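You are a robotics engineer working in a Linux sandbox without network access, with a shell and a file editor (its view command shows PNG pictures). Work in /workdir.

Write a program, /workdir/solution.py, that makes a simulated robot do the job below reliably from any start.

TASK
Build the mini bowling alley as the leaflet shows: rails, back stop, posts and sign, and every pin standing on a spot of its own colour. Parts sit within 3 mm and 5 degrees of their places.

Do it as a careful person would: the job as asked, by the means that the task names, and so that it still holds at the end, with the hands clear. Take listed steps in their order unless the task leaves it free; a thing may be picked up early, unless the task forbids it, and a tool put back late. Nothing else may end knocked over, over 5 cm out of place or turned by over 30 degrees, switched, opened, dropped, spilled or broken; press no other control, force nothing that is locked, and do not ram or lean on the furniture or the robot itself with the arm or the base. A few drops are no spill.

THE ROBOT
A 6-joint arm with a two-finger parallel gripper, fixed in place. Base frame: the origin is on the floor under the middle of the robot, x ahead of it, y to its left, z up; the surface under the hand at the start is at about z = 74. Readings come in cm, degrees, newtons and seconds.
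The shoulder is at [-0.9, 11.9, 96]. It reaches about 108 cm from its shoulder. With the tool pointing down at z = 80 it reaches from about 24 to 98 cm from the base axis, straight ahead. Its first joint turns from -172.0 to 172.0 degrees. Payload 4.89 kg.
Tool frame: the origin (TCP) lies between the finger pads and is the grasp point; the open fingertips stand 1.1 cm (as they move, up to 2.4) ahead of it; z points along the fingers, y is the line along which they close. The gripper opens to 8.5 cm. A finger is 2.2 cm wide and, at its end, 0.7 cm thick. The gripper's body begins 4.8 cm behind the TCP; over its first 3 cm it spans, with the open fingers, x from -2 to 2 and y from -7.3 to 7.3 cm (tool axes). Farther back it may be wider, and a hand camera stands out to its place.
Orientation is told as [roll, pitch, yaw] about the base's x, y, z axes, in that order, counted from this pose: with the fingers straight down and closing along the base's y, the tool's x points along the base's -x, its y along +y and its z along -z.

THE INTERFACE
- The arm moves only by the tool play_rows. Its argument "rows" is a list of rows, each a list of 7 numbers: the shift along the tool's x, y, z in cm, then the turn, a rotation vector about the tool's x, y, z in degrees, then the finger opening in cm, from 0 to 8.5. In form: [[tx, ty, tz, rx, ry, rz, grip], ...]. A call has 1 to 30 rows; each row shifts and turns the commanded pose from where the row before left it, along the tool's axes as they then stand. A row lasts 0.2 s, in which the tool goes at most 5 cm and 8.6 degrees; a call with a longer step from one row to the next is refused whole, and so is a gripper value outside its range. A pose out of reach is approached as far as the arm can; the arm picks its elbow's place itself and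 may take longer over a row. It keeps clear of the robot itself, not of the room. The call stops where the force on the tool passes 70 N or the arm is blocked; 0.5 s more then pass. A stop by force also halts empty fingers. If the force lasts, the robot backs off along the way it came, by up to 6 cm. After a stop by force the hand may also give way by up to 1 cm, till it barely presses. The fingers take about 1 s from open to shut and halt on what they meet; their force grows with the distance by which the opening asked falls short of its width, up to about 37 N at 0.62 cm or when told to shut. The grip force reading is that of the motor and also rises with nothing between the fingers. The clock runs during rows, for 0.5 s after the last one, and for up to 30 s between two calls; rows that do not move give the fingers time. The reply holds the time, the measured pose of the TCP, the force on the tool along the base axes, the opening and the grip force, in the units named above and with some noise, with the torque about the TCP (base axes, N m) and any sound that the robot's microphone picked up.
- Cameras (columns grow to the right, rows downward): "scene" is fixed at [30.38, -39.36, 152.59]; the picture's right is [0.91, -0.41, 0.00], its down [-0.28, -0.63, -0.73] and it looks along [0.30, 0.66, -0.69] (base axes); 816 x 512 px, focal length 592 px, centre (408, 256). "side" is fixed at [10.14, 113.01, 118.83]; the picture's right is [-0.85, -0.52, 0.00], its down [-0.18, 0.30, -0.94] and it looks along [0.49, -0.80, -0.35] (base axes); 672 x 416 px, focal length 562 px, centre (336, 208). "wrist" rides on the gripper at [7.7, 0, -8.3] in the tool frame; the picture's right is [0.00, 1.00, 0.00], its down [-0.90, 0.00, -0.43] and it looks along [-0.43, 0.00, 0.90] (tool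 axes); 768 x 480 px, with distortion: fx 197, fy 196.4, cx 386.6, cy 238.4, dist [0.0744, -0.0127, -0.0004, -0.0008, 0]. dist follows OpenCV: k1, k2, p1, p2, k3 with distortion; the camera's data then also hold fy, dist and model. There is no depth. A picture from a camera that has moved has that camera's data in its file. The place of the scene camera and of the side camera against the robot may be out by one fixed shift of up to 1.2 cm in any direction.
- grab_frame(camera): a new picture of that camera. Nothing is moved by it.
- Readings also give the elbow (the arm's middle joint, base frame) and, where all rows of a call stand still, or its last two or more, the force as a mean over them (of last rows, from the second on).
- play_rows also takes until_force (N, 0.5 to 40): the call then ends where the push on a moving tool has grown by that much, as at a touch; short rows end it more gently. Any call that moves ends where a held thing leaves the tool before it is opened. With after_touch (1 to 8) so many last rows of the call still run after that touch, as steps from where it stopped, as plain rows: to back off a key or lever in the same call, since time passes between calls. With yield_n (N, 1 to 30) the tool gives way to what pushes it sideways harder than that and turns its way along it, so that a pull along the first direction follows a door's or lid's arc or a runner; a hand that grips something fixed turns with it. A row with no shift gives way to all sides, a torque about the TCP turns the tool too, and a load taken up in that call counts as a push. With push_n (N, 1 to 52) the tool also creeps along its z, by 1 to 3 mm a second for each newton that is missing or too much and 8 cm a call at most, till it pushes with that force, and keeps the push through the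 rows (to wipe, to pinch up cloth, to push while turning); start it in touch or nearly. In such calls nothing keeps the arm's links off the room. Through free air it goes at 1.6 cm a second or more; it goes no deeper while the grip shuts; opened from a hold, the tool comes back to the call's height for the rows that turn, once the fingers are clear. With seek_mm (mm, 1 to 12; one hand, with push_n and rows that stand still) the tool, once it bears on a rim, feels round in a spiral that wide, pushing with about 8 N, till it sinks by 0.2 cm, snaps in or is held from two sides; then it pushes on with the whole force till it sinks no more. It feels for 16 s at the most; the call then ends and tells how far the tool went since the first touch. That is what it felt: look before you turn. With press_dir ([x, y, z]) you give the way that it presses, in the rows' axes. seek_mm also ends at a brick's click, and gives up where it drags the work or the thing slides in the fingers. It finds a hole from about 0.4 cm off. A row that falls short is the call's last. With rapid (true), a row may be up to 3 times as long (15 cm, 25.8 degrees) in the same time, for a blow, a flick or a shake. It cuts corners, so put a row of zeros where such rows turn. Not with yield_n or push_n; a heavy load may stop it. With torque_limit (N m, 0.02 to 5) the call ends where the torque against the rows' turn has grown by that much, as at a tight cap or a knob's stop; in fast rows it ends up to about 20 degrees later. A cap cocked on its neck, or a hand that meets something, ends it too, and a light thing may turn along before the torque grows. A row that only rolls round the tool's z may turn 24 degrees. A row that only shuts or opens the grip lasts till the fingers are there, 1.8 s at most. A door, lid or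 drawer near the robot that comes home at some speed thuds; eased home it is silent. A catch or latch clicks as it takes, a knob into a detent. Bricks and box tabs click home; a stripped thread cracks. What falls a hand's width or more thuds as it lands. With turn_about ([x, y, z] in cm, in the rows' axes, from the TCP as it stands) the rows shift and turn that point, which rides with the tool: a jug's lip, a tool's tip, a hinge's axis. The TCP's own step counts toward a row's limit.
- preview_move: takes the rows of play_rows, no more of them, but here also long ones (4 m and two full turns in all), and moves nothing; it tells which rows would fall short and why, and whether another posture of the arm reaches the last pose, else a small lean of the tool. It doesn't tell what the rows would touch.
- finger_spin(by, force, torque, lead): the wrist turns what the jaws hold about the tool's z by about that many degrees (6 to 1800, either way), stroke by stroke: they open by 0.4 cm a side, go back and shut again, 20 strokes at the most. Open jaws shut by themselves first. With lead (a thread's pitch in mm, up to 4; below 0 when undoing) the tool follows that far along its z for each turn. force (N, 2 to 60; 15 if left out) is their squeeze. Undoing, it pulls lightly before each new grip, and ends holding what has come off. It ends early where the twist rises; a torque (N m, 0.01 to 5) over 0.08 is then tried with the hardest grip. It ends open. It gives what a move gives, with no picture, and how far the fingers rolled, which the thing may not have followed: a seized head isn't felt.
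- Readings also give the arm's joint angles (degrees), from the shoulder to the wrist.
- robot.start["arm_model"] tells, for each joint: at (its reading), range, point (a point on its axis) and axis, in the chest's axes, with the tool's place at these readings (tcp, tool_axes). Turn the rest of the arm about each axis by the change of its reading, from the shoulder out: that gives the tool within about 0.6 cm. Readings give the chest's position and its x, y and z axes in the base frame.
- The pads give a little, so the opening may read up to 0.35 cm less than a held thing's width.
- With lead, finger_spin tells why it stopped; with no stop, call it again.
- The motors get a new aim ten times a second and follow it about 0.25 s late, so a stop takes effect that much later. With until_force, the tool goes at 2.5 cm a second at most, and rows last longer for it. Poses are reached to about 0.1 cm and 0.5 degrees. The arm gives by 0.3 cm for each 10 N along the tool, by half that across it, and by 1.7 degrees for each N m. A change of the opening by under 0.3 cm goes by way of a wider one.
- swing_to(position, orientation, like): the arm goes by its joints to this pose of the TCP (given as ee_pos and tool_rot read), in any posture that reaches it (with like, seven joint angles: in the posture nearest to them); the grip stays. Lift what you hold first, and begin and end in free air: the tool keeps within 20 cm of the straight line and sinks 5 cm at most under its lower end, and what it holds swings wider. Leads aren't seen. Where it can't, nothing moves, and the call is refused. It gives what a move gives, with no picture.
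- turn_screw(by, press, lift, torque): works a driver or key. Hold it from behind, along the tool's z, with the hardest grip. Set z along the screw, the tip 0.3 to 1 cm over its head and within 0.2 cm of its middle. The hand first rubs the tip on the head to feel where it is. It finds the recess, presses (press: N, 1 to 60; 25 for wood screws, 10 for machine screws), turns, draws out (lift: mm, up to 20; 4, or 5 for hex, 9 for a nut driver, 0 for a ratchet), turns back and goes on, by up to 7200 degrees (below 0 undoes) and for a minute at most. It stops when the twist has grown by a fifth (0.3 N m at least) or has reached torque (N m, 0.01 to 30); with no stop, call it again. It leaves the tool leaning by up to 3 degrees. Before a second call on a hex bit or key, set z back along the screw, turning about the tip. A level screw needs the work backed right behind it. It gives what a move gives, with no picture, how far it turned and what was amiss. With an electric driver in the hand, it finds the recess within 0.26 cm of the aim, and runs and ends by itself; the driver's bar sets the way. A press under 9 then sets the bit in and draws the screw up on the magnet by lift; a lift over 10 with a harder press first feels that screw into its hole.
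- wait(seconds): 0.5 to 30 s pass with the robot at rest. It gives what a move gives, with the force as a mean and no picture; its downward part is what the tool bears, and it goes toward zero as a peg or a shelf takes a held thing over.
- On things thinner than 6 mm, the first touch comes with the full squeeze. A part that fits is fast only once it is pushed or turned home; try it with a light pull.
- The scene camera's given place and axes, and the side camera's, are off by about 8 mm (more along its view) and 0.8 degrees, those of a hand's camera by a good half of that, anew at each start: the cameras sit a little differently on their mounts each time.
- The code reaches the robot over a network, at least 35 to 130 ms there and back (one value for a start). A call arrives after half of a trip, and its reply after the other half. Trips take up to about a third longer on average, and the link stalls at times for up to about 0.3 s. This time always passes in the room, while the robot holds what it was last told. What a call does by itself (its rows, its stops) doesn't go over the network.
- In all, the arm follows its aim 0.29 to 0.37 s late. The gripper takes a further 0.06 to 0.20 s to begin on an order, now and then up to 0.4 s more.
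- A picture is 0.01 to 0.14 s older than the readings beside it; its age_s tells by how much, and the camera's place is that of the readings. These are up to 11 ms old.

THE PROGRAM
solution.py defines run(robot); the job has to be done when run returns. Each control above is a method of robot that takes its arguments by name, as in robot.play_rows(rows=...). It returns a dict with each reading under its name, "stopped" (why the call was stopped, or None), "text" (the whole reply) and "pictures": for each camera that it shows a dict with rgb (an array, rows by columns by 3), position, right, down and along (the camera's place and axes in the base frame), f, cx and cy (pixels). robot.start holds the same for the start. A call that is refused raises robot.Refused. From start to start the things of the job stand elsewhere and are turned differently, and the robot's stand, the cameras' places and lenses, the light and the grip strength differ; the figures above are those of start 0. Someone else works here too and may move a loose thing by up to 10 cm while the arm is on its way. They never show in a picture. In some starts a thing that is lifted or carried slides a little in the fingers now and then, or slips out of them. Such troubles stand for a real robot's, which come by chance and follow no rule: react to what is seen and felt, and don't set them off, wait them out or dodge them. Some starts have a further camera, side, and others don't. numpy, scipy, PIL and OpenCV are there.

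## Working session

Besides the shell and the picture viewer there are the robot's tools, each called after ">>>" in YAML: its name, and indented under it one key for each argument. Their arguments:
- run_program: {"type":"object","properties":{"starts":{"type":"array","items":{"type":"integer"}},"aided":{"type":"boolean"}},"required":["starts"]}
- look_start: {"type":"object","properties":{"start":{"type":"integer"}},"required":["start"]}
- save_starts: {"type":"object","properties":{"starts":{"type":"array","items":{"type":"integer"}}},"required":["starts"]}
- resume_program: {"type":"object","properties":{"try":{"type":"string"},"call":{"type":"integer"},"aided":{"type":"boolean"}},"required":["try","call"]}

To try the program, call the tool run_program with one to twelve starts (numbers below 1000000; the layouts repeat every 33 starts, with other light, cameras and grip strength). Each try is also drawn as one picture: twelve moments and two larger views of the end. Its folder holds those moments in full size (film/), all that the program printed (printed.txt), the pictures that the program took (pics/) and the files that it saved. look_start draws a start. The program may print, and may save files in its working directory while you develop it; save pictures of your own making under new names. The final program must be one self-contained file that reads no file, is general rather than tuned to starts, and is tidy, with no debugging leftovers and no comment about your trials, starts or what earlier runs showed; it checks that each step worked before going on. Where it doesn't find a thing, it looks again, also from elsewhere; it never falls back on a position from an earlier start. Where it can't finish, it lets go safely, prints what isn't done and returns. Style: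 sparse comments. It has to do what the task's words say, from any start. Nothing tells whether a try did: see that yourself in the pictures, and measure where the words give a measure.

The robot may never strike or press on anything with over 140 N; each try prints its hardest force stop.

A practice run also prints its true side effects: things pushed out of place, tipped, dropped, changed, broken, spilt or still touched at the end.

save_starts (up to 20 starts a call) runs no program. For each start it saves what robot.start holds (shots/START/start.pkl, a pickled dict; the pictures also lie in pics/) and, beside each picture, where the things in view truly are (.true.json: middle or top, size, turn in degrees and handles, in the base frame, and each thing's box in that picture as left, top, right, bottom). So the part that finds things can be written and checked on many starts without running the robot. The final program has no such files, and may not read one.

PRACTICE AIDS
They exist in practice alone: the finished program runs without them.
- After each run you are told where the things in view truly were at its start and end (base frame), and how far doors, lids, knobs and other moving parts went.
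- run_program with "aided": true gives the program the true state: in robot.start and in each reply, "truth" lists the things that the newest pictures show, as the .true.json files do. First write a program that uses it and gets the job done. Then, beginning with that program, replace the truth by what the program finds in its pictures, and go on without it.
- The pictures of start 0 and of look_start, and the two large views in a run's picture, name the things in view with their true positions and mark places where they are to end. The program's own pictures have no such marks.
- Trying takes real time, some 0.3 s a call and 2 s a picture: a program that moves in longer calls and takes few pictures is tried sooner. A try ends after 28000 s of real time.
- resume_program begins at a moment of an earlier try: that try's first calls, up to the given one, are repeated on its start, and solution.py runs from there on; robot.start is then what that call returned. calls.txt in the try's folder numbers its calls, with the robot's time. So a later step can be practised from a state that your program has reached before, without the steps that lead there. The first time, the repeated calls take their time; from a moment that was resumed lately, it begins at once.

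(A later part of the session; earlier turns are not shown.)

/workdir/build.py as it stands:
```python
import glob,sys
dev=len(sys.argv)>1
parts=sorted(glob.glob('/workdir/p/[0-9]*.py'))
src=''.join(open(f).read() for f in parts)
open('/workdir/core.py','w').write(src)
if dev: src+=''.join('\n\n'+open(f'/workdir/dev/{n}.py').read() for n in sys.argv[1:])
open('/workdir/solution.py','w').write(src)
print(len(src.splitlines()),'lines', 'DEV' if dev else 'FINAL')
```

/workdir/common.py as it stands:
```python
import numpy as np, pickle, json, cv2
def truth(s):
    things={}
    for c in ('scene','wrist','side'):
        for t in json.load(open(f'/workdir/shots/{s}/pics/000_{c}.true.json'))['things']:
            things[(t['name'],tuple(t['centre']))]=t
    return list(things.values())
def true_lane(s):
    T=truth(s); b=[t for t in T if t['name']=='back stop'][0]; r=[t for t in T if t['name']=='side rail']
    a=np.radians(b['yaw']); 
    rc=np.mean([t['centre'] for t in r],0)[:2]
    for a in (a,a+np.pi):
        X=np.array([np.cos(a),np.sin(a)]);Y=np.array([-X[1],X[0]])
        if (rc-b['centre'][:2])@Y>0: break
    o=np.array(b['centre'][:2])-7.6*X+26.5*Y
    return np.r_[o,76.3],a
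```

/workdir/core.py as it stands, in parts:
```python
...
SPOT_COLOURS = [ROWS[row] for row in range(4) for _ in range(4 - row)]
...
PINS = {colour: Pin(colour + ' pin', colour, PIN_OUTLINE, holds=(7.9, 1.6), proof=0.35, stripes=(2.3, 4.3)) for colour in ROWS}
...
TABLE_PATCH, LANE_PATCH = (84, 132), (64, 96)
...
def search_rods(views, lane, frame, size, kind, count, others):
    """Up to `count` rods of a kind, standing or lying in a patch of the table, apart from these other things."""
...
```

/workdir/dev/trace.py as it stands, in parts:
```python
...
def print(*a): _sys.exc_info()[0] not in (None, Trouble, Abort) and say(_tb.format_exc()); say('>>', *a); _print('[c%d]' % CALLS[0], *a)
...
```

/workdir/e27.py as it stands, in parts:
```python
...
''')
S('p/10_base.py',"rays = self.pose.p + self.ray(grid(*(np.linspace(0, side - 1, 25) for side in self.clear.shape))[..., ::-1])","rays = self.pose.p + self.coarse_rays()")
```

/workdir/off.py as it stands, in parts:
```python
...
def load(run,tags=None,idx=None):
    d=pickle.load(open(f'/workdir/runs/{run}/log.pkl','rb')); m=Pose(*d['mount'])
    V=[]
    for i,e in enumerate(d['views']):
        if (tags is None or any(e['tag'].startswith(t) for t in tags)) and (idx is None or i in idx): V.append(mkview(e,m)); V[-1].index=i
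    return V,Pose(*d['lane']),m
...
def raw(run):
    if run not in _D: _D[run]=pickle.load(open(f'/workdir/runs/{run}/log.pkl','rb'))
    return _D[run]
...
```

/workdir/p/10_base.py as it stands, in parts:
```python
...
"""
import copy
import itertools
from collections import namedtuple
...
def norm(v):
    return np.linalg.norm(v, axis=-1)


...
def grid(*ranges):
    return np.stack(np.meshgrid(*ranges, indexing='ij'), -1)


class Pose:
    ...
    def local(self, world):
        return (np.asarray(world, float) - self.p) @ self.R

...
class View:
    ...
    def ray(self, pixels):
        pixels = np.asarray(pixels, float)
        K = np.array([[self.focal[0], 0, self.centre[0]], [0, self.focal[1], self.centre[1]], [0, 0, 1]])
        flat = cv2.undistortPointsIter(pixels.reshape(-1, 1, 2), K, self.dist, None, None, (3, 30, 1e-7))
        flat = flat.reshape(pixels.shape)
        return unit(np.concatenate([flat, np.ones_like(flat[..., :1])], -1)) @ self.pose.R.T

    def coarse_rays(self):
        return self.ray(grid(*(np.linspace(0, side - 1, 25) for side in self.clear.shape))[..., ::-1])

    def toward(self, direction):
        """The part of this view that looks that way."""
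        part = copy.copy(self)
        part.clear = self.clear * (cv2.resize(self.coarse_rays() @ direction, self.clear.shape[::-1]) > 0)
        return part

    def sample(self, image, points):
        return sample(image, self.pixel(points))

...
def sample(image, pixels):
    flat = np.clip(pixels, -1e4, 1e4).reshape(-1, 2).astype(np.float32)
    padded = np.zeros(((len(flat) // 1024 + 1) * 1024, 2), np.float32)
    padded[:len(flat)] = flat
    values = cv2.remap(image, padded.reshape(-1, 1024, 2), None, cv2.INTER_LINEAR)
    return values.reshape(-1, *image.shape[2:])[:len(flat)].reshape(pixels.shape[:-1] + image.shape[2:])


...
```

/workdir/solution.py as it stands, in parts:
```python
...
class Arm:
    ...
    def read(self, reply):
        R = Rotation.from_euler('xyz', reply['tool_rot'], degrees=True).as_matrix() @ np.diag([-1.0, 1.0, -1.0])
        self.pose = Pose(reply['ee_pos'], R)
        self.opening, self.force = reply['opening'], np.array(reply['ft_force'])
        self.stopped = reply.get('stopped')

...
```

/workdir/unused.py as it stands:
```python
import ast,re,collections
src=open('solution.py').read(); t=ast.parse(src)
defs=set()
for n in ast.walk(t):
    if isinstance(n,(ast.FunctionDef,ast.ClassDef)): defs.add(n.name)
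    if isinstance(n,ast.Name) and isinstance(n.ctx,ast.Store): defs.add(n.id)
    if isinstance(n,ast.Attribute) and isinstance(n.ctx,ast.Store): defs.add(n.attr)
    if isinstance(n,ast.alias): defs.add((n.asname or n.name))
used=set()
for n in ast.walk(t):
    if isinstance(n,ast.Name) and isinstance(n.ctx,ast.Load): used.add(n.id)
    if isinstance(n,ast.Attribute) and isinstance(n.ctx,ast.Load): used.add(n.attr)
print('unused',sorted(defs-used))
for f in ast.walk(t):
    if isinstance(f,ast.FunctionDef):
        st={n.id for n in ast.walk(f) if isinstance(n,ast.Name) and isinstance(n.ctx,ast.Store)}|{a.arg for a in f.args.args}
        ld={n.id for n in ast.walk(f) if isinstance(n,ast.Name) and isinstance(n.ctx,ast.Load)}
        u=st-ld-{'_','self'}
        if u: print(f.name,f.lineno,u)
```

```bash
cd /workdir && sed -n 120,260p p/10_base.py; cat off.py
```

```text
    return 2.5 * np.minimum(u, -v) - 2.5 * np.maximum(np.abs(u + v) - 0.3, 0)


def paint(chroma, colour):
    return np.clip((strength(chroma, colour) - 0.25) / 0.3, 0, 1)


def open_to(chroma, colour):
    """Where no paint of another colour may hide a thing of this colour."""
    return 1 - np.max([paint(chroma, other) for other in ROWS if other != colour], 0)


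def tones(rgb):
    """Brightness and two hues, scaled so that a faint change of hue counts."""
    red, green, blue = np.moveaxis(np.log(rgb + 12), -1, 0)
    return np.stack([(red + green + blue) / 3, red - blue, 2 * (red + blue - 2 * green)], -1)


class View:
    """A picture with its lens and its place."""

    def __init__(self, picture):
        self.rgb = picture['rgb'].astype(np.float32)
        R = np.array([picture['right'], picture['down'], picture['along']], float).T
        self.pose = Pose(picture['position'], Rotation.from_matrix(R).as_matrix())
        self.focal = np.array([picture['f'], picture.get('fy', picture['f'])], float)
        self.centre = np.array([picture['cx'], picture['cy']], float)
        self.dist = np.array(picture.get('dist', np.zeros(5)), float)
        self.clear = np.zeros(self.rgb.shape[:2], np.float32)
        self.clear[3:-3, 3:-3] = 1
        self.tool = None
        self._chroma = None

    def pixel(self, points):
        q = self.pose.local(points)
        depth = np.maximum(q[..., 2], 1e-2)
        x, y = q[..., 0] / depth, q[..., 1] / depth
        k1, k2, p1, p2, k3 = self.dist
        r2 = np.minimum(x * x + y * y, 5.0)
        gain = 1 + r2 * (k1 + r2 * (k2 + r2 * k3))
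        xy = np.clip(x * y, -5, 5)
        return np.stack([x * gain + 2 * p1 * xy + p2 * (r2 + 2 * np.minimum(x * x, 5)),
                         y * gain + 2 * p2 * xy + p1 * (r2 + 2 * np.minimum(y * y, 5))], -1) * self.focal + self.centre

    def ray(self, pixels):
        pixels = np.asarray(pixels, float)
        K = np.array([[self.focal[0], 0, self.centre[0]], [0, self.focal[1], self.centre[1]], [0, 0, 1]])
        flat = cv2.undistortPointsIter(pixels.reshape(-1, 1, 2), K, self.dist, None, None, (3, 30, 1e-7))
        flat = flat.reshape(pixels.shape)
        return unit(np.concatenate([flat, np.ones_like(flat[..., :1])], -1)) @ self.pose.R.T

    def coarse_rays(self):
        return self.ray(grid(*(np.linspace(0, side - 1, 25) for side in self.clear.shape))[..., ::-1])

    def toward(self, direction):
        """The part of this view that looks that way."""
        part = copy.copy(self)
        part.clear = self.clear * (cv2.resize(self.coarse_rays() @ direction, self.clear.shape[::-1]) > 0)
        return part

    def sample(self, image, points):
        return sample(image, self.pixel(points))

    def sees(self, points):
        return self.sample(self.clear, points) > 0.99

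    @property
    def chroma(self):
        """Log ratios of red and of blue to green, with the colour cast taken out."""
        if self._chroma is None:
            f = np.log(cv2.GaussianBlur(self.rgb, (0, 0), 0.7) + 4)
            c = f[..., [0, 2]] - f[..., [1]]
            pale = (self.clear > 0) & (f[..., 1] > 4.2) & (np.abs(c[..., 0] - c[..., 1] + 0.03) < 0.22) \
                & (np.abs(c).max(-1) < 0.3)
            self._chroma = c - (np.median(c[pale], 0) if pale.sum() > 500 else np.float32(0.07))
        return self._chroma

    def paint(self, colour, points):
        return paint(self.sample(self.chroma, points), colour)

    def speckle(self):
        """Marks fine two-way texture, such as the flutes in a cardboard edge."""
        corners = np.sqrt(np.abs(cv2.cornerMinEigenVal(cv2.GaussianBlur(np.log(self.rgb[..., 0] + 12), (0, 0), 0.5), 5)))
        floor = 2 * np.median(corners)
        return np.clip((corners - floor) / (floor + 0.03), 0, 1)

    def lines(self, direction):
        """Marks edges that run along this direction in space, faint ones too."""
        rays = self.pose.p + self.coarse_rays()
        run = cv2.resize(unit(self.pixel(rays + 1e-3 * direction) - self.pixel(rays)).astype(np.float32), self.clear.shape[::-1])
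        right, down = np.gradient(cv2.GaussianBlur(tones(self.rgb), (0, 0), 1.0), axis=(1, 0))
        along, total = (cv2.GaussianBlur(energy.sum(-1), (0, 0), 1.0)
                        for energy in ((right * run[..., :1] + down * run[..., 1:]) ** 2, right ** 2 + down ** 2))
        return np.clip(3 * (total - 2 * along) / (total + 6 * np.median(total)), 0, 1)

    def thin_wood(self):
        """Marks wood near edges, so that a dowel stands out even against a board."""
        right, down = np.gradient(cv2.GaussianBlur(tones(self.rgb), (0, 0), 1.0), axis=(1, 0))
        edges = np.clip(np.sqrt((right ** 2 + down ** 2).sum(-1)) / 0.04 - 0.3, 0, 1)
        return paint(self.chroma, 'wood') * cv2.GaussianBlur(edges, (0, 0), 2.0)

    def straight_map(self):
        """For each pixel of a picture without distortion, its place in this one."""
        rows, columns = self.clear.shape
        flat = (grid(np.arange(rows), np.arange(columns))[..., ::-1] - self.centre) / self.focal
        return self.pixel(self.pose.at(np.dstack([flat, np.ones((rows, columns))]))).astype(np.float32)


class Volume:
    """The mean, over the views that see it, of some picture's value at each cell over a patch of the table."""
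    CELL = 0.4

    def __init__(self, views, value, frame, size, weight=lambda view: view.clear):
        self.frame = frame.moved(-frame.R @ [size[0] / 2, size[1] / 2, 0] - frame.p[2] * Z)
        self.shape = tuple(int(side / self.CELL) for side in size)
        straight = views[0].straight_map()
        self.images = [(view, cv2.remap(np.dstack([value(view) * trust, trust]), straight, None, cv2.INTER_LINEAR))
                       for view, trust in zip(views, map(weight, views))]
        self.levels, self.quorum = {}, min(2.5, 0.7 * len(views))

    def level(self, z):
        key = int(round(z / self.CELL))
        if key not in self.levels:
            total = np.zeros(self.shape + (2,), np.float32)
            for view, image in self.images:
                H = view.pose.R.T @ np.c_[self.frame.y * self.CELL, self.frame.x * self.CELL,
                                          self.frame.at(key * self.CELL * Z) - view.pose.p]
                if view.pose.p[2] > z + 3:
                    H[:2] = H[:2] * view.focal[:, None] + view.centre[:, None] * H[2]
                    total += cv2.warpPerspective(image, H, self.shape[::-1], flags=cv2.INTER_LINEAR | cv2.WARP_INVERSE_MAP)
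            self.levels[key] = total[..., 0] / np.maximum(total[..., 1], self.quorum)
        return self.levels[key]

    def search(self, points, weights, angles, heights, least, apart=2.0):
        """Yields (score, pose) where the weighted points of a model score at least `least`, the best first."""
        pad = int(norm(points[:, :2]).max() / self.CELL) + 2
        poses = [Pose(height * Z, turn(angle * Z)) for height in heights for angle in angles]
        padded, best, which = {}, np.full(self.shape, -1, np.float32), np.zeros(self.shape, int)
        for index, pose in enumerate(poses):
            score = np.zeros(self.shape, np.float32)
            for (i, j, k), weight in zip(np.round(pose.at(points) / self.CELL).astype(int) + [pad, pad, 0], weights):
from core import *
from common import *
import time,glob
np.set_printoptions(suppress=True,precision=2,linewidth=220)
def mkview(e,mount):
    pic=dict(e['pic']); pic['rgb']=cv2.imdecode(pic['rgb'],1)
    class R:
        def grab_frame(s,camera): return {'pictures':{'wrist':pic}}
    a=Arm.__new__(Arm); a.robot=R(); a.pose=Pose(*e['tool']); a.opening=e['opening']; a.mount=mount
    v=a.picture(); v.tag=e['tag']; v.truth=e['truth']; v.opening=e['opening']; return v
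def load(run,tags=None,idx=None):
    d=pickle.load(open(f'/workdir/runs/{run}/log.pkl','rb')); m=Pose(*d['mount'])
    V=[]
    for i,e in enumerate(d['views']):
        if (tags is None or any(e['tag'].startswith(t) for t in tags)) and (idx is None or i in idx): V.append(mkview(e,m)); V[-1].index=i
    return V,Pose(*d['lane']),m
def bgr(v): return np.ascontiguousarray(v.rgb[...,::-1].astype(np.uint8))
S13=[2,4,8,9,13,20,25,28]
_D={}
def raw(run):
    if run not in _D: _D[run]=pickle.load(open(f'/workdir/runs/{run}/log.pkl','rb'))
    return _D[run]
def get(run,i):
    d=raw(run); e=d['views'][i]; v=mkview(e,Pose(*d['mount'])); v.index=i; v.e=e
    v.guess=Pose(*e['pose']) if 'pose' in e else None
    return v
def tagged(run,tag,kind=''):
    return [i for i,e in enumerate(raw(run)['views']) if e['tag']==tag and kind in e.get('kind','')]
def mosaic(ims,cols=2,name='v/a.png'):
    ims=list(ims)+[np.zeros_like(ims[0])]*(-len(ims)%cols)
    cv2.imwrite('/workdir/'+name,np.vstack([np.hstack(ims[i:i+cols]) for i in range(0,len(ims),cols)]))
def dots(im,v,pts,col=(0,0,255),K=1,o=(0,0)):
    for a in v.pixel(np.reshape(pts,(-1,3))): cv2.circle(im,(int(round((a[0]-o[0]+.5)*K-.5)),int(round((a[1]-o[1]+.5)*K-.5))),1,col,-1)
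    return im
def crop(v,x,y,w,h,K): return cv2.resize(bgr(v)[y:y+h,x:x+w],None,fx=K,fy=K,interpolation=cv2.INTER_CUBIC)
```

```bash
cd /workdir && cat > t100.py <<'E'
import sys
from off import *
for run,idx in (('062_start364',range(114,162)),('062_start369',range(85,133))):
    d=raw(run)
    print(run,[(i,d['views'][i]['tag']) for i in idx][::6])
    V,lane,m=load(run,idx=idx)
    tr=V[-1].truth
    print(type(tr), len(tr) if tr is not None else None)
    if tr: print(tr[0] if isinstance(tr,list) else list(tr.items())[:2])
E
python t100.py
```

```text
062_start364 [(114, 'sweep'), (120, 'sweep'), (126, 'sweep'), (132, 'sweep'), (138, 'sweep'), (144, 'sweep'), (150, 'sweep'), (156, 'sweep')]
<class 'list'> 16
{'name': 'side rail', 'centre': [67.2, 21.9, 78.4], 'size': [38.4, 0.3, 6.1], 'yaw': -90.0, 'tilt': 0, 'foot_top_z': [75.4, 81.5]}
062_start369 [(85, 'sweep'), (91, 'sweep'), (97, 'sweep'), (103, 'sweep'), (109, 'sweep'), (115, 'sweep'), (121, 'sweep'), (127, 'sweep')]
<class 'list'> 16
{'name': 'side rail', 'centre': [47.6, 21.8, 78.4], 'size': [38.4, 0.3, 6.1], 'yaw': -90.0, 'tilt': 0, 'foot_top_z': [75.4, 81.5]}
```

```bash
cd /workdir && cat > t100.py <<'E'
import sys
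from off import *
for run,idx in (('062_start364',range(114,138)),('062_start364',range(138,162)),('062_start369',range(85,109)),('062_start369',range(109,133))):
    d=raw(run)
    V,lane,m=load(run,idx=idx)
    tr={}
    for v in V:
        for t in v.truth or []:
            tr[(t['name'],tuple(np.round(np.array(t['centre'])/1.0)))]=t
    pins=[t for t in V[-1].truth if 'pin' in t['name']]
    print(run,idx,set(v.tag for v in V))
    for colour,kind in PINS.items():
        T=[np.array(t['centre']) for t in pins if colour in t['name']]
        n=SPOT_COLOURS.count(colour)
        out=[]
        for name,way in (('all',None),('-y',-lane.y),('+x',lane.x),('-x',-lane.x),('+y',lane.y)):
            t0=time.time()
            f=search_rods(V if way is None else [v.toward(way) for v in V],lane,lane,TABLE_PATCH,kind,n+1,[])
            errs=[min(norm((x.middle-t)[:2]) for t in T) if T else 99 for x in f]
            out.append(f"{name}:{sum(e<1.5 for e in errs)}/{n} fp {[np.round(lane.local(x.middle),0).tolist() for x,e in zip(f,errs) if e>=1.5]} {time.time()-t0:.0f}s")
        print('  ',colour,len(T),' | '.join(out))
E
timeout 550 python t100.py
```

```text
062_start364 range(114, 138) {'sweep'}
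   blue 4 all:3/4 fp [] 3s | -y:3/4 fp [] 2s | +x:2/4 fp [] 2s | -x:3/4 fp [[10.0, 45.0, 4.0]] 2s | +y:2/4 fp [] 2s
   green 3 all:3/3 fp [] 2s | -y:3/3 fp [] 2s | +x:3/3 fp [] 2s | -x:2/3 fp [] 1s | +y:3/3 fp [] 2s
   yellow 2 all:2/2 fp [] 1s | -y:2/2 fp [] 1s | +x:2/2 fp [] 1s | -x:1/2 fp [] 1s | +y:2/2 fp [[-1.0, 38.0, 3.0]] 1s
   red 1 all:1/1 fp [] 1s | -y:1/1 fp [] 1s | +x:1/1 fp [] 1s | -x:1/1 fp [] 1s | +y:1/1 fp [] 1s
062_start364 range(138, 162) {'sweep'}
   blue 4 all:2/4 fp [] 2s | -y:3/4 fp [] 2s | +x:1/4 fp [] 1s | -x:3/4 fp [] 2s | +y:2/4 fp [] 2s
   green 3 all:3/3 fp [] 1s | -y:3/3 fp [] 1s | +x:2/3 fp [] 1s | -x:3/3 fp [] 1s | +y:3/3 fp [] 1s
   yellow 2 all:2/2 fp [] 1s | -y:2/2 fp [] 1s | +x:2/2 fp [] 1s | -x:2/2 fp [] 1s | +y:2/2 fp [] 1s
   red 1 all:1/1 fp [] 1s | -y:1/1 fp [] 1s | +x:1/1 fp [] 1s | -x:1/1 fp [] 1s | +y:1/1 fp [] 1s
062_start369 range(85, 109) {'sweep'}
   blue 4 all:2/4 fp [] 2s | -y:3/4 fp [] 2s | +x:2/4 fp [] 2s | -x:1/4 fp [] 2s | +y:2/4 fp [] 2s
   green 3 all:3/3 fp [] 2s | -y:3/3 fp [] 1s | +x:3/3 fp [] 2s | -x:2/3 fp [] 1s | +y:3/3 fp [[21.0, 29.0, 4.0]] 2s
   yellow 2 all:2/2 fp [] 1s | -y:2/2 fp [] 1s | +x:2/2 fp [] 1s | -x:2/2 fp [] 1s | +y:2/2 fp [] 2s
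   red 1 all:1/1 fp [] 1s | -y:1/1 fp [] 1s | +x:1/1 fp [] 1s | -x:1/1 fp [] 1s | +y:1/1 fp [] 1s
062_start369 range(109, 133) {'sweep'}
   blue 4 all:2/4 fp [] 2s | -y:3/4 fp [[7.0, -13.0, 4.0]] 2s | +x:2/4 fp [] 1s | -x:3/4 fp [] 2s | +y:2/4 fp [] 1s
   green 3 all:3/3 fp [] 1s | -y:2/3 fp [] 1s | +x:2/3 fp [] 2s | -x:2/3 fp [] 1s | +y:3/3 fp [] 2s
   yellow 2 all:2/2 fp [] 1s | -y:2/2 fp [] 1s | +x:2/2 fp [] 1s | -x:2/2 fp [] 1s | +y:2/2 fp [] 1s
   red 1 all:1/1 fp [] 1s | -y:1/1 fp [] 1s | +x:0/1 fp [] 1s | -x:1/1 fp [] 1s | +y:1/1 fp [] 1s
```

```bash
cd /workdir && cat ed.py && cat e27.py && cat > e28.py <<'E'
s=open('p/10_base.py').read()
a=s.index('    def coarse_rays(self):'); b=s.index('    def sample(self, image, points):')
s=s[:a]+s[b:]
s=s.replace('import copy\n','')
s=s.replace('self.pose.p + self.coarse_rays()','self.pose.p + self.ray(grid(*(np.linspace(0, side - 1, 25) for side in self.clear.shape))[..., ::-1])')
open('p/10_base.py','w').write(s)
E
python e28.py && diff p/10_base.py p_bak_ctx15/10_base.py; python build.py && python unused.py; wc -l solution.py; awk 'length>130' solution.py | wc -l; python -m pyflakes solution.py 2>&1 | head; grep -n "truth\|open(\|pickle\|imwrite" solution.py; cp solution.py final_v16.py; rm -rf p_bak_ctx16; cp -r p p_bak_ctx16
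```

```text
def sub(path, old, new, cnt=1):
    path='/workdir/'+path; s=open(path).read(); assert s.count(old)>=1, (path, old[:60]); open(path,'w').write(s.replace(old,new,cnt))
def between(path, a, b, new):
    path='/workdir/'+path; s=open(path).read(); i=s.index(a); j=s.index(b,i) if b else len(s); open(path,'w').write(s[:i]+new+s[j:])
from ed import sub as S, between as B
S('p/10_base.py','import itertools\n','import copy\nimport itertools\n')
S('p/10_base.py','''    def sample(self, image, points):
''','''    def coarse_rays(self):
        return self.ray(grid(*(np.linspace(0, side - 1, 25) for side in self.clear.shape))[..., ::-1])

    def toward(self, direction):
        """The part of this view that looks that way."""
        part = copy.copy(self)
        part.clear = self.clear * (cv2.resize(self.coarse_rays() @ direction, self.clear.shape[::-1]) > 0)
        return part

    def sample(self, image, points):
''')
S('p/10_base.py',"rays = self.pose.p + self.ray(grid(*(np.linspace(0, side - 1, 25) for side in self.clear.shape))[..., ::-1])","rays = self.pose.p + self.coarse_rays()")
2239 lines FINAL
unused ['_', '__init__', '__matmul__']
locate_held 697 {'first'}
fit_top 702 {'views'}
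locate_held 749 {'first'}
2239 solution.py
0
python3.13: No module named pyflakes
1244:    def in_the_open(pose):
1251:        return [Thing(POST, pose) for pose, support in fits if support > proof and in_the_open(pose)]
1258:        fits = [POST.fit_fallen(views, pose) for pose in guesses if in_the_open(pose)]
```

>>> run_program:
  starts: [400,401,402]

```text
start 400: the program ran to its end; ended at 692 s after 421 calls; force stops 0; side effects: none; picture: runs/063_start400/film.png
truly, at the start (base frame, cm): side rail middle [67.7, 47.9, 78.2], turned -45.0 degrees; side rail middle [70.7, 50.9, 78.2], turned -45.0 degrees; back stop middle [81.7, 24.4, 79.3], turned 45.0 degrees; dowel post middle [86.6, 12.4, 81.6], turned -45.0 degrees; dowel post middle [90.9, 16.6, 81.6], turned -45.0 degrees; strike sign middle [88.8, -1.6, 76.7], turned -150.0 degrees; red bottle pin middle [39.5, 61.9, 79.1], turned 56.0 degrees; yellow bottle pin middle [41.4, 67.8, 79.1], turned -17.0 degrees; yellow bottle pin middle [27.9, 51.7, 79.1], turned -94.0 degrees; green bottle pin middle [21.2, 70.0, 75.5], turned 43.0 degrees; green bottle pin middle [21.9, 60.2, 79.1], turned 170.0 degrees; green bottle pin middle [22.6, 72.8, 75.5], turned -137.0 degrees; blue bottle pin middle [11.2, 64.3, 78.2], turned 55.0 degrees; blue bottle pin middle [33.4, 59.7, 79.1], turned -34.0 degrees; blue bottle pin middle [57.9, 81.5, 78.2], turned -155.0 degrees; blue bottle pin middle [40.0, 78.8, 79.1], turned -38.0 degrees
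truly, at the end (base frame, cm): side rail middle [50.0, 31.3, 78.4], turned -45.0 degrees; side rail middle [63.9, 45.1, 78.4], turned -45.0 degrees; back stop middle [69.3, 25.8, 80.4], turned 45.0 degrees; dowel post middle [76.6, 28.5, 83.0], turned -45.0 degrees; dowel post middle [66.7, 18.6, 83.0], turned -179.0 degrees; strike sign middle [71.6, 23.6, 88.5], turned -135.0 degrees; red bottle pin middle [58.4, 36.9, 80.5], turned 102.0 degrees; yellow bottle pin middle [62.7, 35.6, 80.5], turned -62.0 degrees; yellow bottle pin middle [59.5, 32.5, 80.5], turned -49.0 degrees; green bottle pin middle [64.1, 31.3, 80.5], turned -46.0 degrees; green bottle pin middle [60.7, 28.1, 80.5], turned -146.0 degrees; green bottle pin middle [67.1, 34.5, 80.5], turned 80.0 degrees; blue bottle pin middle [71.4, 33.3, 80.5], turned -19.0 degrees; blue bottle pin middle [68.1, 30.1, 80.5], turned -138.0 degrees; blue bottle pin middle [65.0, 27.0, 80.5], turned 41.0 degrees; blue bottle pin middle [61.9, 23.8, 80.5], turned -53.0 degrees
The bowling alley is built.

start 401: the program ran to its end; ended at 661 s after 385 calls; force stops 0; side effects: none; picture: runs/063_start401/film.png
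truly, at the start (base frame, cm): side rail middle [55.0, -60.7, 78.2], turned -135.0 degrees; side rail middle [58.0, -63.7, 78.2], turned -135.0 degrees; back stop middle [31.5, -74.6, 79.3], turned -45.0 degrees; dowel post middle [19.4, -79.6, 81.6], turned -135.0 degrees; dowel post middle [23.7, -83.8, 81.6], turned -135.0 degrees; strike sign middle [11.0, -87.7, 76.7], turned 162.0 degrees; red bottle pin middle [56.7, -24.5, 79.1], turned 7.0 degrees; yellow bottle pin middle [78.1, -42.9, 79.1], turned 36.0 degrees; yellow bottle pin middle [78.7, -14.8, 75.5], turned -42.0 degrees; green bottle pin middle [59.1, -2.9, 78.2], turned -170.0 degrees; green bottle pin middle [77.1, -29.4, 79.1], turned 40.0 degrees; green bottle pin middle [84.8, -33.1, 79.1], turned -165.0 degrees; blue bottle pin middle [60.9, -20.2, 79.1], turned -49.0 degrees; blue bottle pin middle [65.5, -23.6, 79.1], turned 115.0 degrees; blue bottle pin middle [73.3, -26.5, 79.1], turned -29.0 degrees; blue bottle pin middle [88.6, -24.2, 78.2], turned 78.0 degrees
truly, at the end (base frame, cm): side rail middle [38.3, -42.9, 78.4], turned -135.0 degrees; side rail middle [52.1, -56.7, 78.4], turned -135.0 degrees; back stop middle [32.8, -62.2, 80.4], turned -45.0 degrees; dowel post middle [35.5, -69.4, 83.0], turned -135.0 degrees; dowel post middle [25.6, -59.6, 83.0], turned 45.0 degrees; strike sign middle [30.5, -64.5, 88.5], turned 135.0 degrees; red bottle pin middle [43.7, -51.2, 80.5], turned 21.0 degrees; yellow bottle pin middle [39.5, -52.4, 80.5], turned 36.0 degrees; yellow bottle pin middle [42.6, -55.7, 80.5], turned 45.0 degrees; green bottle pin middle [35.1, -53.5, 80.5], turned -140.0 degrees; green bottle pin middle [38.2, -56.7, 80.5], turned 26.0 degrees;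 green bottle pin middle [41.5, -59.8, 80.5], turned -134.0 degrees; blue bottle pin middle [30.7, -54.7, 80.5], turned -34.0 degrees; blue bottle pin middle [33.9, -57.9, 80.5], turned 134.0 degrees; blue bottle pin middle [40.3, -64.3, 80.5], turned -119.0 degrees; blue bottle pin middle [37.0, -61.1, 80.5], turned 63.0 degrees
The bowling alley is built.

start 402: the program ran to its end; ended at 652 s after 440 calls; force stops 0; side effects: none; picture: runs/063_start402/film.png
truly, at the start (base frame, cm): side rail middle [71.8, 21.0, 78.2], turned -90.0 degrees; side rail middle [76.0, 21.0, 78.2], turned -90.0 degrees; back stop middle [65.0, -5.5, 79.3], turned 0.0 degrees; dowel post middle [60.0, -17.5, 81.6], turned -90.0 degrees; dowel post middle [66.0, -17.5, 81.6], turned -90.0 degrees; strike sign middle [60.7, -13.2, 77.6], turned -171.0 degrees; red bottle pin middle [46.7, 47.6, 79.1], turned 127.0 degrees; yellow bottle pin middle [54.6, 54.0, 79.1], turned 27.0 degrees; yellow bottle pin middle [62.4, 46.8, 79.1], turned -110.0 degrees; green bottle pin middle [48.7, 54.9, 79.1], turned 12.0 degrees; green bottle pin middle [64.3, 69.8, 78.2], turned -121.0 degrees; green bottle pin middle [79.9, 53.2, 78.2], turned -157.0 degrees; blue bottle pin middle [48.5, 65.9, 78.2], turned 151.0 degrees; blue bottle pin middle [63.4, 56.2, 79.1], turned -100.0 degrees; blue bottle pin middle [69.0, 53.7, 79.1], turned 88.0 degrees; blue bottle pin middle [74.2, 61.4, 79.1], turned 2.0 degrees
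truly, at the end (base frame, cm): side rail middle [47.3, 21.8, 78.4], turned -90.0 degrees; side rail middle [66.9, 21.7, 78.4], turned -91.0 degrees; back stop middle [56.9, 4.2, 80.4], turned 0.0 degrees; dowel post middle [64.0, 0.9, 83.0], turned -90.0 degrees; dowel post middle [50.0, 1.0, 83.0], turned -90.0 degrees; strike sign middle [57.0, 0.9, 88.5], turned 180.0 degrees; red bottle pin middle [57.1, 19.6, 80.5], turned 142.0 degrees; yellow bottle pin middle [54.8, 15.8, 80.5], turned -28.0 degrees; yellow bottle pin middle [59.4, 15.7, 80.5], turned 166.0 degrees; green bottle pin middle [52.5, 12.0, 80.5], turned 27.0 degrees; green bottle pin middle [57.0, 11.9, 80.5], turned 148.0 degrees; green bottle pin middle [61.5, 11.8, 80.5], turned -68.0 degrees; blue bottle pin middle [63.7, 8.1, 80.5], turned 60.0 degrees; blue bottle pin middle [50.2, 8.0, 80.5], turned 154.0 degrees; blue bottle pin middle [59.3, 8.0, 80.5], turned -1.0 degrees; blue bottle pin middle [54.8, 8.0, 80.5], turned 120.0 degrees
sign: the hand met something on its way in
The bowling alley is built.
```

```bash
cd /workdir && cat ev.py | head -50; cat > res063.txt <<'E'
400: rail [50.0, 31.3, 78.4]; rail [63.9, 45.1, 78.4]; back [69.3, 25.8, 80.4]; post [76.6, 28.5, 83.0]; post [66.7, 18.6, 83.0]; sign [71.6, 23.6, 88.5]; red [58.4, 36.9, 80.5]; yellow [62.7, 35.6, 80.5]; yellow [59.5, 32.5, 80.5]; green [64.1, 31.3, 80.5]; green [60.7, 28.1, 80.5]; green [67.1, 34.5, 80.5]; blue [71.4, 33.3, 80.5]; blue [68.1, 30.1, 80.5]; blue [65.0, 27.0, 80.5]; blue [61.9, 23.8, 80.5]
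401: rail [38.3, -42.9, 78.4]; rail [52.1, -56.7, 78.4]; back [32.8, -62.2, 80.4]; post [35.5, -69.4, 83.0]; post [25.6, -59.6, 83.0]; sign [30.5, -64.5, 88.5]; red [43.7, -51.2, 80.5]; yellow [39.5, -52.4, 80.5]; yellow [42.6, -55.7, 80.5]; green [35.1, -53.5, 80.5]; green [38.2, -56.7, 80.5]; green [41.5, -59.8, 80.5]; blue [30.7, -54.7, 80.5]; blue [33.9, -57.9, 80.5]; blue [40.3, -64.3, 80.5]; blue [37.0, -61.1, 80.5]
402: rail [47.3, 21.8, 78.4]; rail [66.9, 21.7, 78.4]; back [56.9, 4.2, 80.4]; post [64.0, 0.9, 83.0]; post [50.0, 1.0, 83.0]; sign [57.0, 0.9, 88.5]; red [57.1, 19.6, 80.5]; yellow [54.8, 15.8, 80.5]; yellow [59.4, 15.7, 80.5]; green [52.5, 12.0, 80.5]; green [57.0, 11.9, 80.5]; green [61.5, 11.8, 80.5]; blue [63.7, 8.1, 80.5]; blue [50.2, 8.0, 80.5]; blue [59.3, 8.0, 80.5]; blue [54.8, 8.0, 80.5]
E
python ev.py < res063.txt
```

```text
"""usage: python ev.py <<< 'name: end list'   (frame of the lane from posts and rails)"""
import sys,re,numpy as np
from scipy.optimize import least_squares
SP=[(4.5*(i-(3-r)/2),-12.88+3.897*r,c) for r,c in enumerate(('blue','green','yellow','red')) for i in range(4-r)]
for line in sys.stdin:
    if '[' not in line: continue
    name,rest=line.split(':',1)
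    T=[(m[0].strip(),np.array([float(x) for x in m[1].split(',')]),float(m[2] or 0)) for m in re.findall(r'([a-z ]+?) (?:middle )?\[([^\]]+)\](?:, turned| t)? ?(-?[\d.]+)?',rest)]
    g=lambda k:[t for t in T if k in t[0]]
    po=np.array([t[1][:2] for t in g('post')]); ra=np.array([t[1][:2] for t in g('rail')])
    y=ra.mean(0)-po.mean(0); a0=np.arctan2(y[1],y[0])-np.pi/2
    def loc(v,p): c,s=np.cos(v[2]),np.sin(v[2]); return (p-v[:2])@np.array([[c,-s],[s,c]])
    def res(v):
        P=loc(v,po); P=P[np.argsort(P[:,0])]-[[-7,-20],[7,-20]]; R=loc(v,ra); R=R[np.argsort(R[:,0])]-[[-9.8,.78],[9.8,.78]]
        return np.r_[P.ravel(),R[:,0],.3*R[:,1]]
    v=least_squares(res,np.r_[po.mean(0)+20*y/np.linalg.norm(y),a0]).x
    out=[];worst=0
    for n,p,yaw in T:
        q=np.r_[loc(v,p[:2]),p[2]]
        tg={'rail':[(-9.8,.78,78.4),(9.8,.78,78.4)],'back':[(0,-16.75,80.4)],'post':[(-7,-20,83.03),(7,-20,83.03)],'sign':[(0,-20,88.5)]}
        k=[k for k in tg if k in n]
        tt=tg[k[0]] if k else [(x,y_,80.5) for x,y_,c in SP if c in n]
        e=min(np.linalg.norm(q-t) for t in tt); worst=max(worst,e)
        out.append('%s%.2f'%((k[0] if k else n)[:2],e))
    print(name,'lane %.2f %.2f %.1f'%(v[0],v[1],np.degrees(v[2])),'n',len(T),'WORST %.2f'%worst,' '.join(out))
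400 lane 57.49 37.67 45.1 n 16 WORST 0.25 ra0.02 ra0.07 ba0.06 po0.03 po0.03 si0.07 re0.10 ye0.07 ye0.02 gr0.25 gr0.05 gr0.07 bl0.06 bl0.12 bl0.03 bl0.06
401 lane 44.66 -50.33 -44.9 n 16 WORST 0.19 ra0.05 ra0.06 ba0.05 po0.06 po0.05 si0.05 re0.13 ye0.06 ye0.19 gr0.04 gr0.13 gr0.07 bl0.09 bl0.09 bl0.10 bl0.18
402 lane 57.10 20.95 -0.3 n 16 WORST 0.17 ra0.02 ra0.02 ba0.11 po0.03 po0.03 si0.05 re0.16 ye0.08 ye0.17 gr0.05 gr0.09 gr0.15 bl0.10 bl0.14 bl0.06 bl0.09
```

View /workdir/runs/063_start402/film.png

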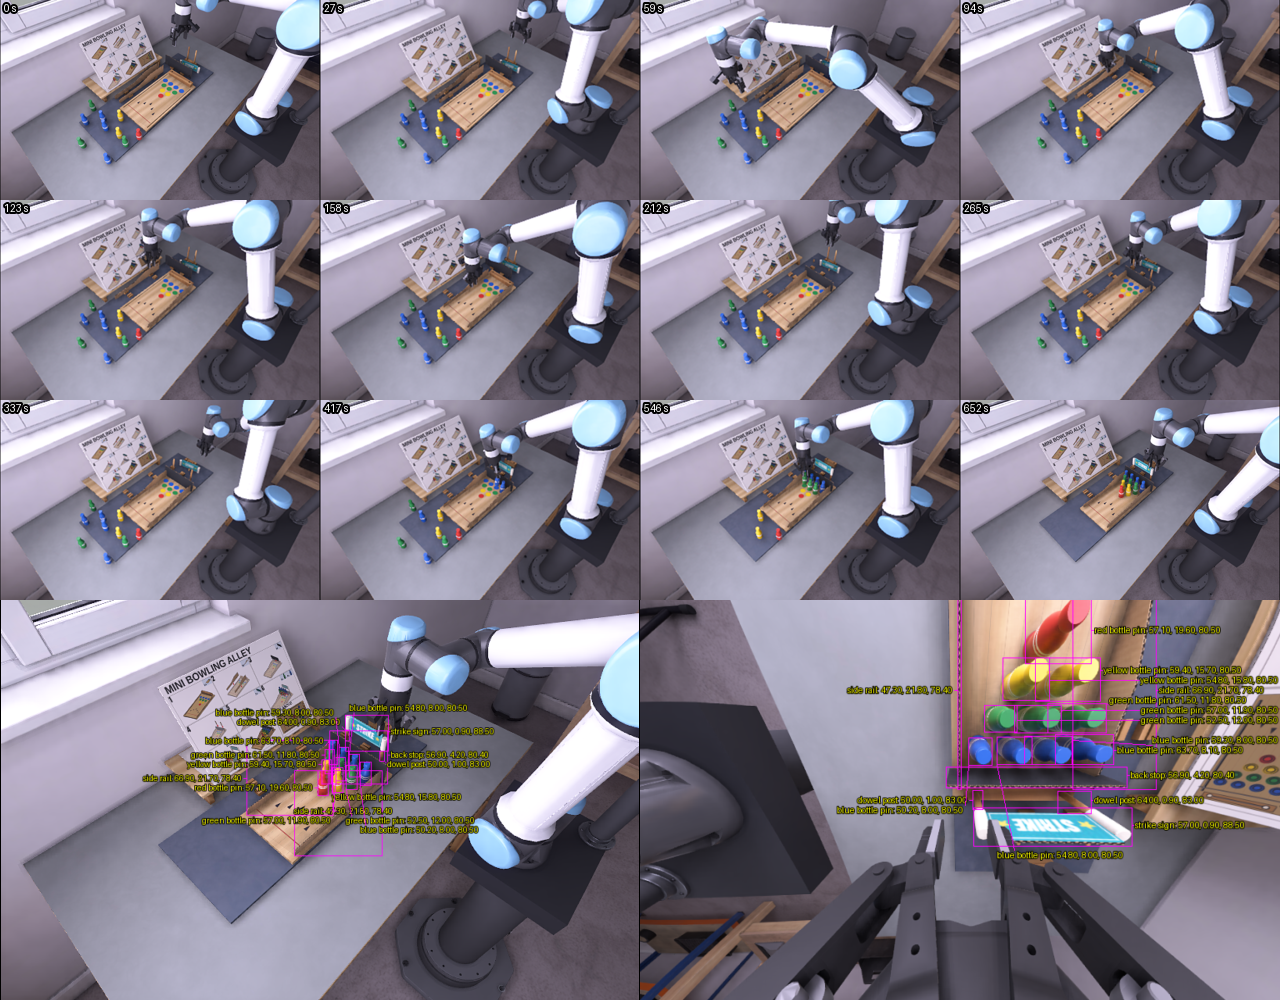

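>>> run_program:
  starts: [405,408,411]

```text
start 405: the program ran to its end; ended at 1071 s after 731 calls; force stops 0; side effects: none; picture: runs/064_start405/film.png
truly, at the start (base frame, cm): side rail middle [71.8, 16.0, 78.2], turned -90.0 degrees; side rail middle [76.0, 16.0, 78.2], turned -90.0 degrees; back stop middle [65.0, -10.5, 79.3], turned 0.0 degrees; dowel post middle [60.0, -22.5, 81.6], turned -90.0 degrees; dowel post middle [66.0, -22.5, 81.6], turned -90.0 degrees; strike sign middle [54.4, -30.5, 77.3], turned 40.0 degrees; red bottle pin middle [59.0, 50.5, 79.1], turned -1.0 degrees; yellow bottle pin middle [48.7, 63.8, 75.5], turned -143.0 degrees; yellow bottle pin middle [48.2, 45.0, 79.1], turned -112.0 degrees; green bottle pin middle [53.0, 50.9, 79.1], turned 163.0 degrees; green bottle pin middle [82.7, 52.5, 78.2], turned 100.0 degrees; green bottle pin middle [65.9, 62.6, 78.2], turned -48.0 degrees; blue bottle pin middle [60.8, 42.5, 79.1], turned -81.0 degrees; blue bottle pin middle [51.4, 70.2, 75.5], turned -16.0 degrees; blue bottle pin middle [72.3, 45.4, 79.1], turned -79.0 degrees; blue bottle pin middle [75.8, 53.7, 79.1], turned 111.0 degrees
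truly, at the end (base frame, cm): side rail middle [47.7, 16.8, 78.4], turned -90.0 degrees; side rail middle [67.3, 16.8, 78.4], turned -90.0 degrees; back stop middle [57.5, -0.8, 80.4], turned 0.0 degrees; dowel post middle [64.3, -3.9, 83.0], turned -90.0 degrees; dowel post middle [50.3, -3.9, 83.0], turned 120.0 degrees; strike sign middle [57.4, -4.0, 88.5], turned 0.0 degrees; red bottle pin middle [57.3, 14.7, 80.5], turned -1.0 degrees; yellow bottle pin middle [59.7, 11.0, 80.5], turned 6.0 degrees; yellow bottle pin middle [55.0, 10.8, 80.5], turned -81.0 degrees; green bottle pin middle [57.2, 7.0, 80.5], turned 164.0 degrees; green bottle pin middle [61.8, 7.0, 80.5], turned -5.0 degrees; green bottle pin middle [52.7, 6.9, 80.5], turned -48.0 degrees; blue bottle pin middle [59.5, 3.1, 80.5], turned -79.0 degrees; blue bottle pin middle [64.1, 3.1, 80.5], turned 153.0 degrees; blue bottle pin middle [50.5, 3.1, 80.5], turned 178.0 degrees; blue bottle pin middle [55.1, 3.1, 80.5], turned 97.0 degrees
pin: a move was stopped: stopped in row 16: the held thing left the tool; the commanded pose is now the measured one
pin: not found
pin: things are not as last seen
pin: the hand met something on its way in
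pin: the hand met something on its way in
pin: it was not between the fingers
The bowling alley is built.

start 408: the program ran to its end; ended at 723 s after 493 calls; force stops 0; side effects: none; picture: runs/064_start408/film.png
truly, at the start (base frame, cm): side rail middle [71.8, 21.0, 78.2], turned -90.0 degrees; side rail middle [76.0, 21.0, 78.2], turned -90.0 degrees; back stop middle [65.0, -5.5, 79.3], turned 0.0 degrees; dowel post middle [60.0, -17.5, 81.6], turned -90.0 degrees; dowel post middle [66.0, -17.5, 81.6], turned -90.0 degrees; strike sign middle [61.3, -27.3, 77.3], turned 112.0 degrees; red bottle pin middle [60.6, 48.4, 79.1], turned 28.0 degrees; yellow bottle pin middle [68.4, 68.5, 78.2], turned 33.0 degrees; yellow bottle pin middle [47.7, 54.1, 79.1], turned 15.0 degrees; green bottle pin middle [60.9, 69.0, 78.2], turned 57.0 degrees; green bottle pin middle [82.8, 49.0, 78.2], turned -42.0 degrees; green bottle pin middle [54.7, 51.8, 79.1], turned 61.0 degrees; blue bottle pin middle [57.2, 59.9, 79.1], turned -149.0 degrees; blue bottle pin middle [50.6, 62.1, 79.1], turned -35.0 degrees; blue bottle pin middle [70.8, 60.0, 79.1], turned -63.0 degrees; blue bottle pin middle [47.5, 48.2, 79.1], turned 99.0 degrees
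truly, at the end (base frame, cm): side rail middle [47.6, 21.9, 78.4], turned -90.0 degrees; side rail middle [67.2, 21.8, 78.4], turned -90.0 degrees; back stop middle [57.5, 4.3, 80.4], turned 0.0 degrees; dowel post middle [64.4, 1.0, 83.0], turned -90.0 degrees; dowel post middle [50.5, 1.0, 83.0], turned -90.0 degrees; strike sign middle [57.4, 1.0, 88.5], turned 0.0 degrees; red bottle pin middle [57.4, 19.6, 80.5], turned -3.0 degrees; yellow bottle pin middle [59.6, 15.8, 80.5], turned -12.0 degrees; yellow bottle pin middle [55.1, 15.9, 80.5], turned 15.0 degrees; green bottle pin middle [57.3, 11.9, 80.5], turned 13.0 degrees; green bottle pin middle [61.9, 11.8, 80.5], turned -87.0 degrees; green bottle pin middle [52.9, 12.0, 80.5], turned 81.0 degrees; blue bottle pin middle [50.7, 8.1, 80.5], turned 92.0 degrees; blue bottle pin middle [55.3, 8.0, 80.5], turned -35.0 degrees; blue bottle pin middle [59.8, 8.0, 80.5], turned -48.0 degrees; blue bottle pin middle [64.2, 8.1, 80.5], turned 4.0 degrees
pin: a move was stopped: stopped in row 20: the held thing left the tool; the commanded pose is now the measured one
The bowling alley is built.

start 411: the program ran to its end; ended at 686 s after 413 calls; force stops 0; side effects: none; picture: runs/064_start411/film.png
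truly, at the start (base frame, cm): side rail middle [71.8, 16.0, 78.2], turned -90.0 degrees; side rail middle [76.0, 16.0, 78.2], turned -90.0 degrees; back stop middle [65.0, -10.5, 79.3], turned 0.0 degrees; dowel post middle [60.0, -22.5, 81.6], turned -90.0 degrees; dowel post middle [66.0, -22.5, 81.6], turned -90.0 degrees; strike sign middle [54.2, -26.3, 77.6], turned -106.0 degrees; red bottle pin middle [55.2, 48.4, 79.1], turned 162.0 degrees; yellow bottle pin middle [73.2, 53.3, 79.1], turned -54.0 degrees; yellow bottle pin middle [47.2, 44.5, 79.1], turned -32.0 degrees; green bottle pin middle [63.5, 53.3, 79.1], turned -150.0 degrees; green bottle pin middle [37.5, 59.6, 78.2], turned -39.0 degrees; green bottle pin middle [82.2, 56.8, 78.2], turned 171.0 degrees; blue bottle pin middle [52.2, 42.7, 79.1], turned 93.0 degrees; blue bottle pin middle [49.2, 53.3, 79.1], turned -137.0 degrees; blue bottle pin middle [83.6, 45.0, 75.5], turned 63.0 degrees; blue bottle pin middle [59.2, 67.8, 78.2], turned 165.0 degrees
truly, at the end (base frame, cm): side rail middle [47.6, 16.9, 78.4], turned -90.0 degrees; side rail middle [67.2, 16.9, 78.4], turned -90.0 degrees; back stop middle [57.4, -0.7, 80.4], turned 0.0 degrees; dowel post middle [64.4, -3.9, 83.0], turned -90.0 degrees; dowel post middle [50.4, -4.0, 83.0], turned 121.0 degrees; strike sign middle [57.4, -4.0, 88.5], turned 180.0 degrees; red bottle pin middle [57.4, 14.6, 80.5], turned 163.0 degrees; yellow bottle pin middle [55.1, 10.8, 80.5], turned -40.0 degrees; yellow bottle pin middle [59.6, 10.7, 80.5], turned -17.0 degrees; green bottle pin middle [57.3, 7.0, 80.5], turned 135.0 degrees; green bottle pin middle [53.1, 6.9, 80.5], turned -54.0 degrees; green bottle pin middle [61.9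, 7.0, 80.5], turned 21.0 degrees; blue bottle pin middle [55.2, 3.1, 80.5], turned 93.0 degrees; blue bottle pin middle [59.7, 3.0, 80.5], turned -152.0 degrees; blue bottle pin middle [64.1, 3.1, 80.5], turned -26.0 degrees; blue bottle pin middle [50.8, 3.1, 80.5], turned -180.0 degrees
The bowling alley is built.
```

```bash
cd /workdir && cat > res064.txt <<'E'
405: rail [47.7, 16.8, 78.4]; rail [67.3, 16.8, 78.4]; back [57.5, -0.8, 80.4]; post [64.3, -3.9, 83.0]; post [50.3, -3.9, 83.0]; sign [57.4, -4.0, 88.5]; red [57.3, 14.7, 80.5]; yellow [59.7, 11.0, 80.5]; yellow [55.0, 10.8, 80.5]; green [57.2, 7.0, 80.5]; green [61.8, 7.0, 80.5]; green [52.7, 6.9, 80.5]; blue [59.5, 3.1, 80.5]; blue [64.1, 3.1, 80.5]; blue [50.5, 3.1, 80.5]; blue [55.1, 3.1, 80.5]
408: rail [47.6, 21.9, 78.4]; rail [67.2, 21.8, 78.4]; back [57.5, 4.3, 80.4]; post [64.4, 1.0, 83.0]; post [50.5, 1.0, 83.0]; sign [57.4, 1.0, 88.5]; red [57.4, 19.6, 80.5]; yellow [59.6, 15.8, 80.5]; yellow [55.1, 15.9, 80.5]; green [57.3, 11.9, 80.5]; green [61.9, 11.8, 80.5]; green [52.9, 12.0, 80.5]; blue [50.7, 8.1, 80.5]; blue [55.3, 8.0, 80.5]; blue [59.8, 8.0, 80.5]; blue [64.2, 8.1, 80.5]
411: rail [47.6, 16.9, 78.4]; rail [67.2, 16.9, 78.4]; back [57.4, -0.7, 80.4]; post [64.4, -3.9, 83.0]; post [50.4, -4.0, 83.0]; sign [57.4, -4.0, 88.5]; red [57.4, 14.6, 80.5]; yellow [55.1, 10.8, 80.5]; yellow [59.6, 10.7, 80.5]; green [57.3, 7.0, 80.5]; green [53.1, 6.9, 80.5]; green [61.9, 7.0, 80.5]; blue [55.2, 3.1, 80.5]; blue [59.7, 3.0, 80.5]; blue [64.1, 3.1, 80.5]; blue [50.8, 3.1, 80.5]
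E
python ev.py < res064.txt
```

```text
405 lane 57.47 16.09 -0.4 n 16 WORST 0.32 ra0.15 ra0.02 ba0.21 po0.07 po0.06 si0.12 re0.26 ye0.02 ye0.29 gr0.23 gr0.13 gr0.32 bl0.16 bl0.07 bl0.21 bl0.13
408 lane 57.41 21.01 0.1 n 16 WORST 0.23 ra0.13 ra0.01 ba0.08 po0.06 po0.06 si0.04 re0.22 ye0.14 ye0.07 gr0.17 gr0.23 gr0.03 bl0.02 bl0.17 bl0.18 bl0.04
411 lane 57.39 16.06 0.1 n 16 WORST 0.28 ra0.08 ra0.05 ba0.01 po0.05 po0.06 si0.06 re0.27 ye0.17 ye0.28 gr0.12 gr0.26 gr0.08 bl0.09 bl0.18 bl0.10 bl0.16
```

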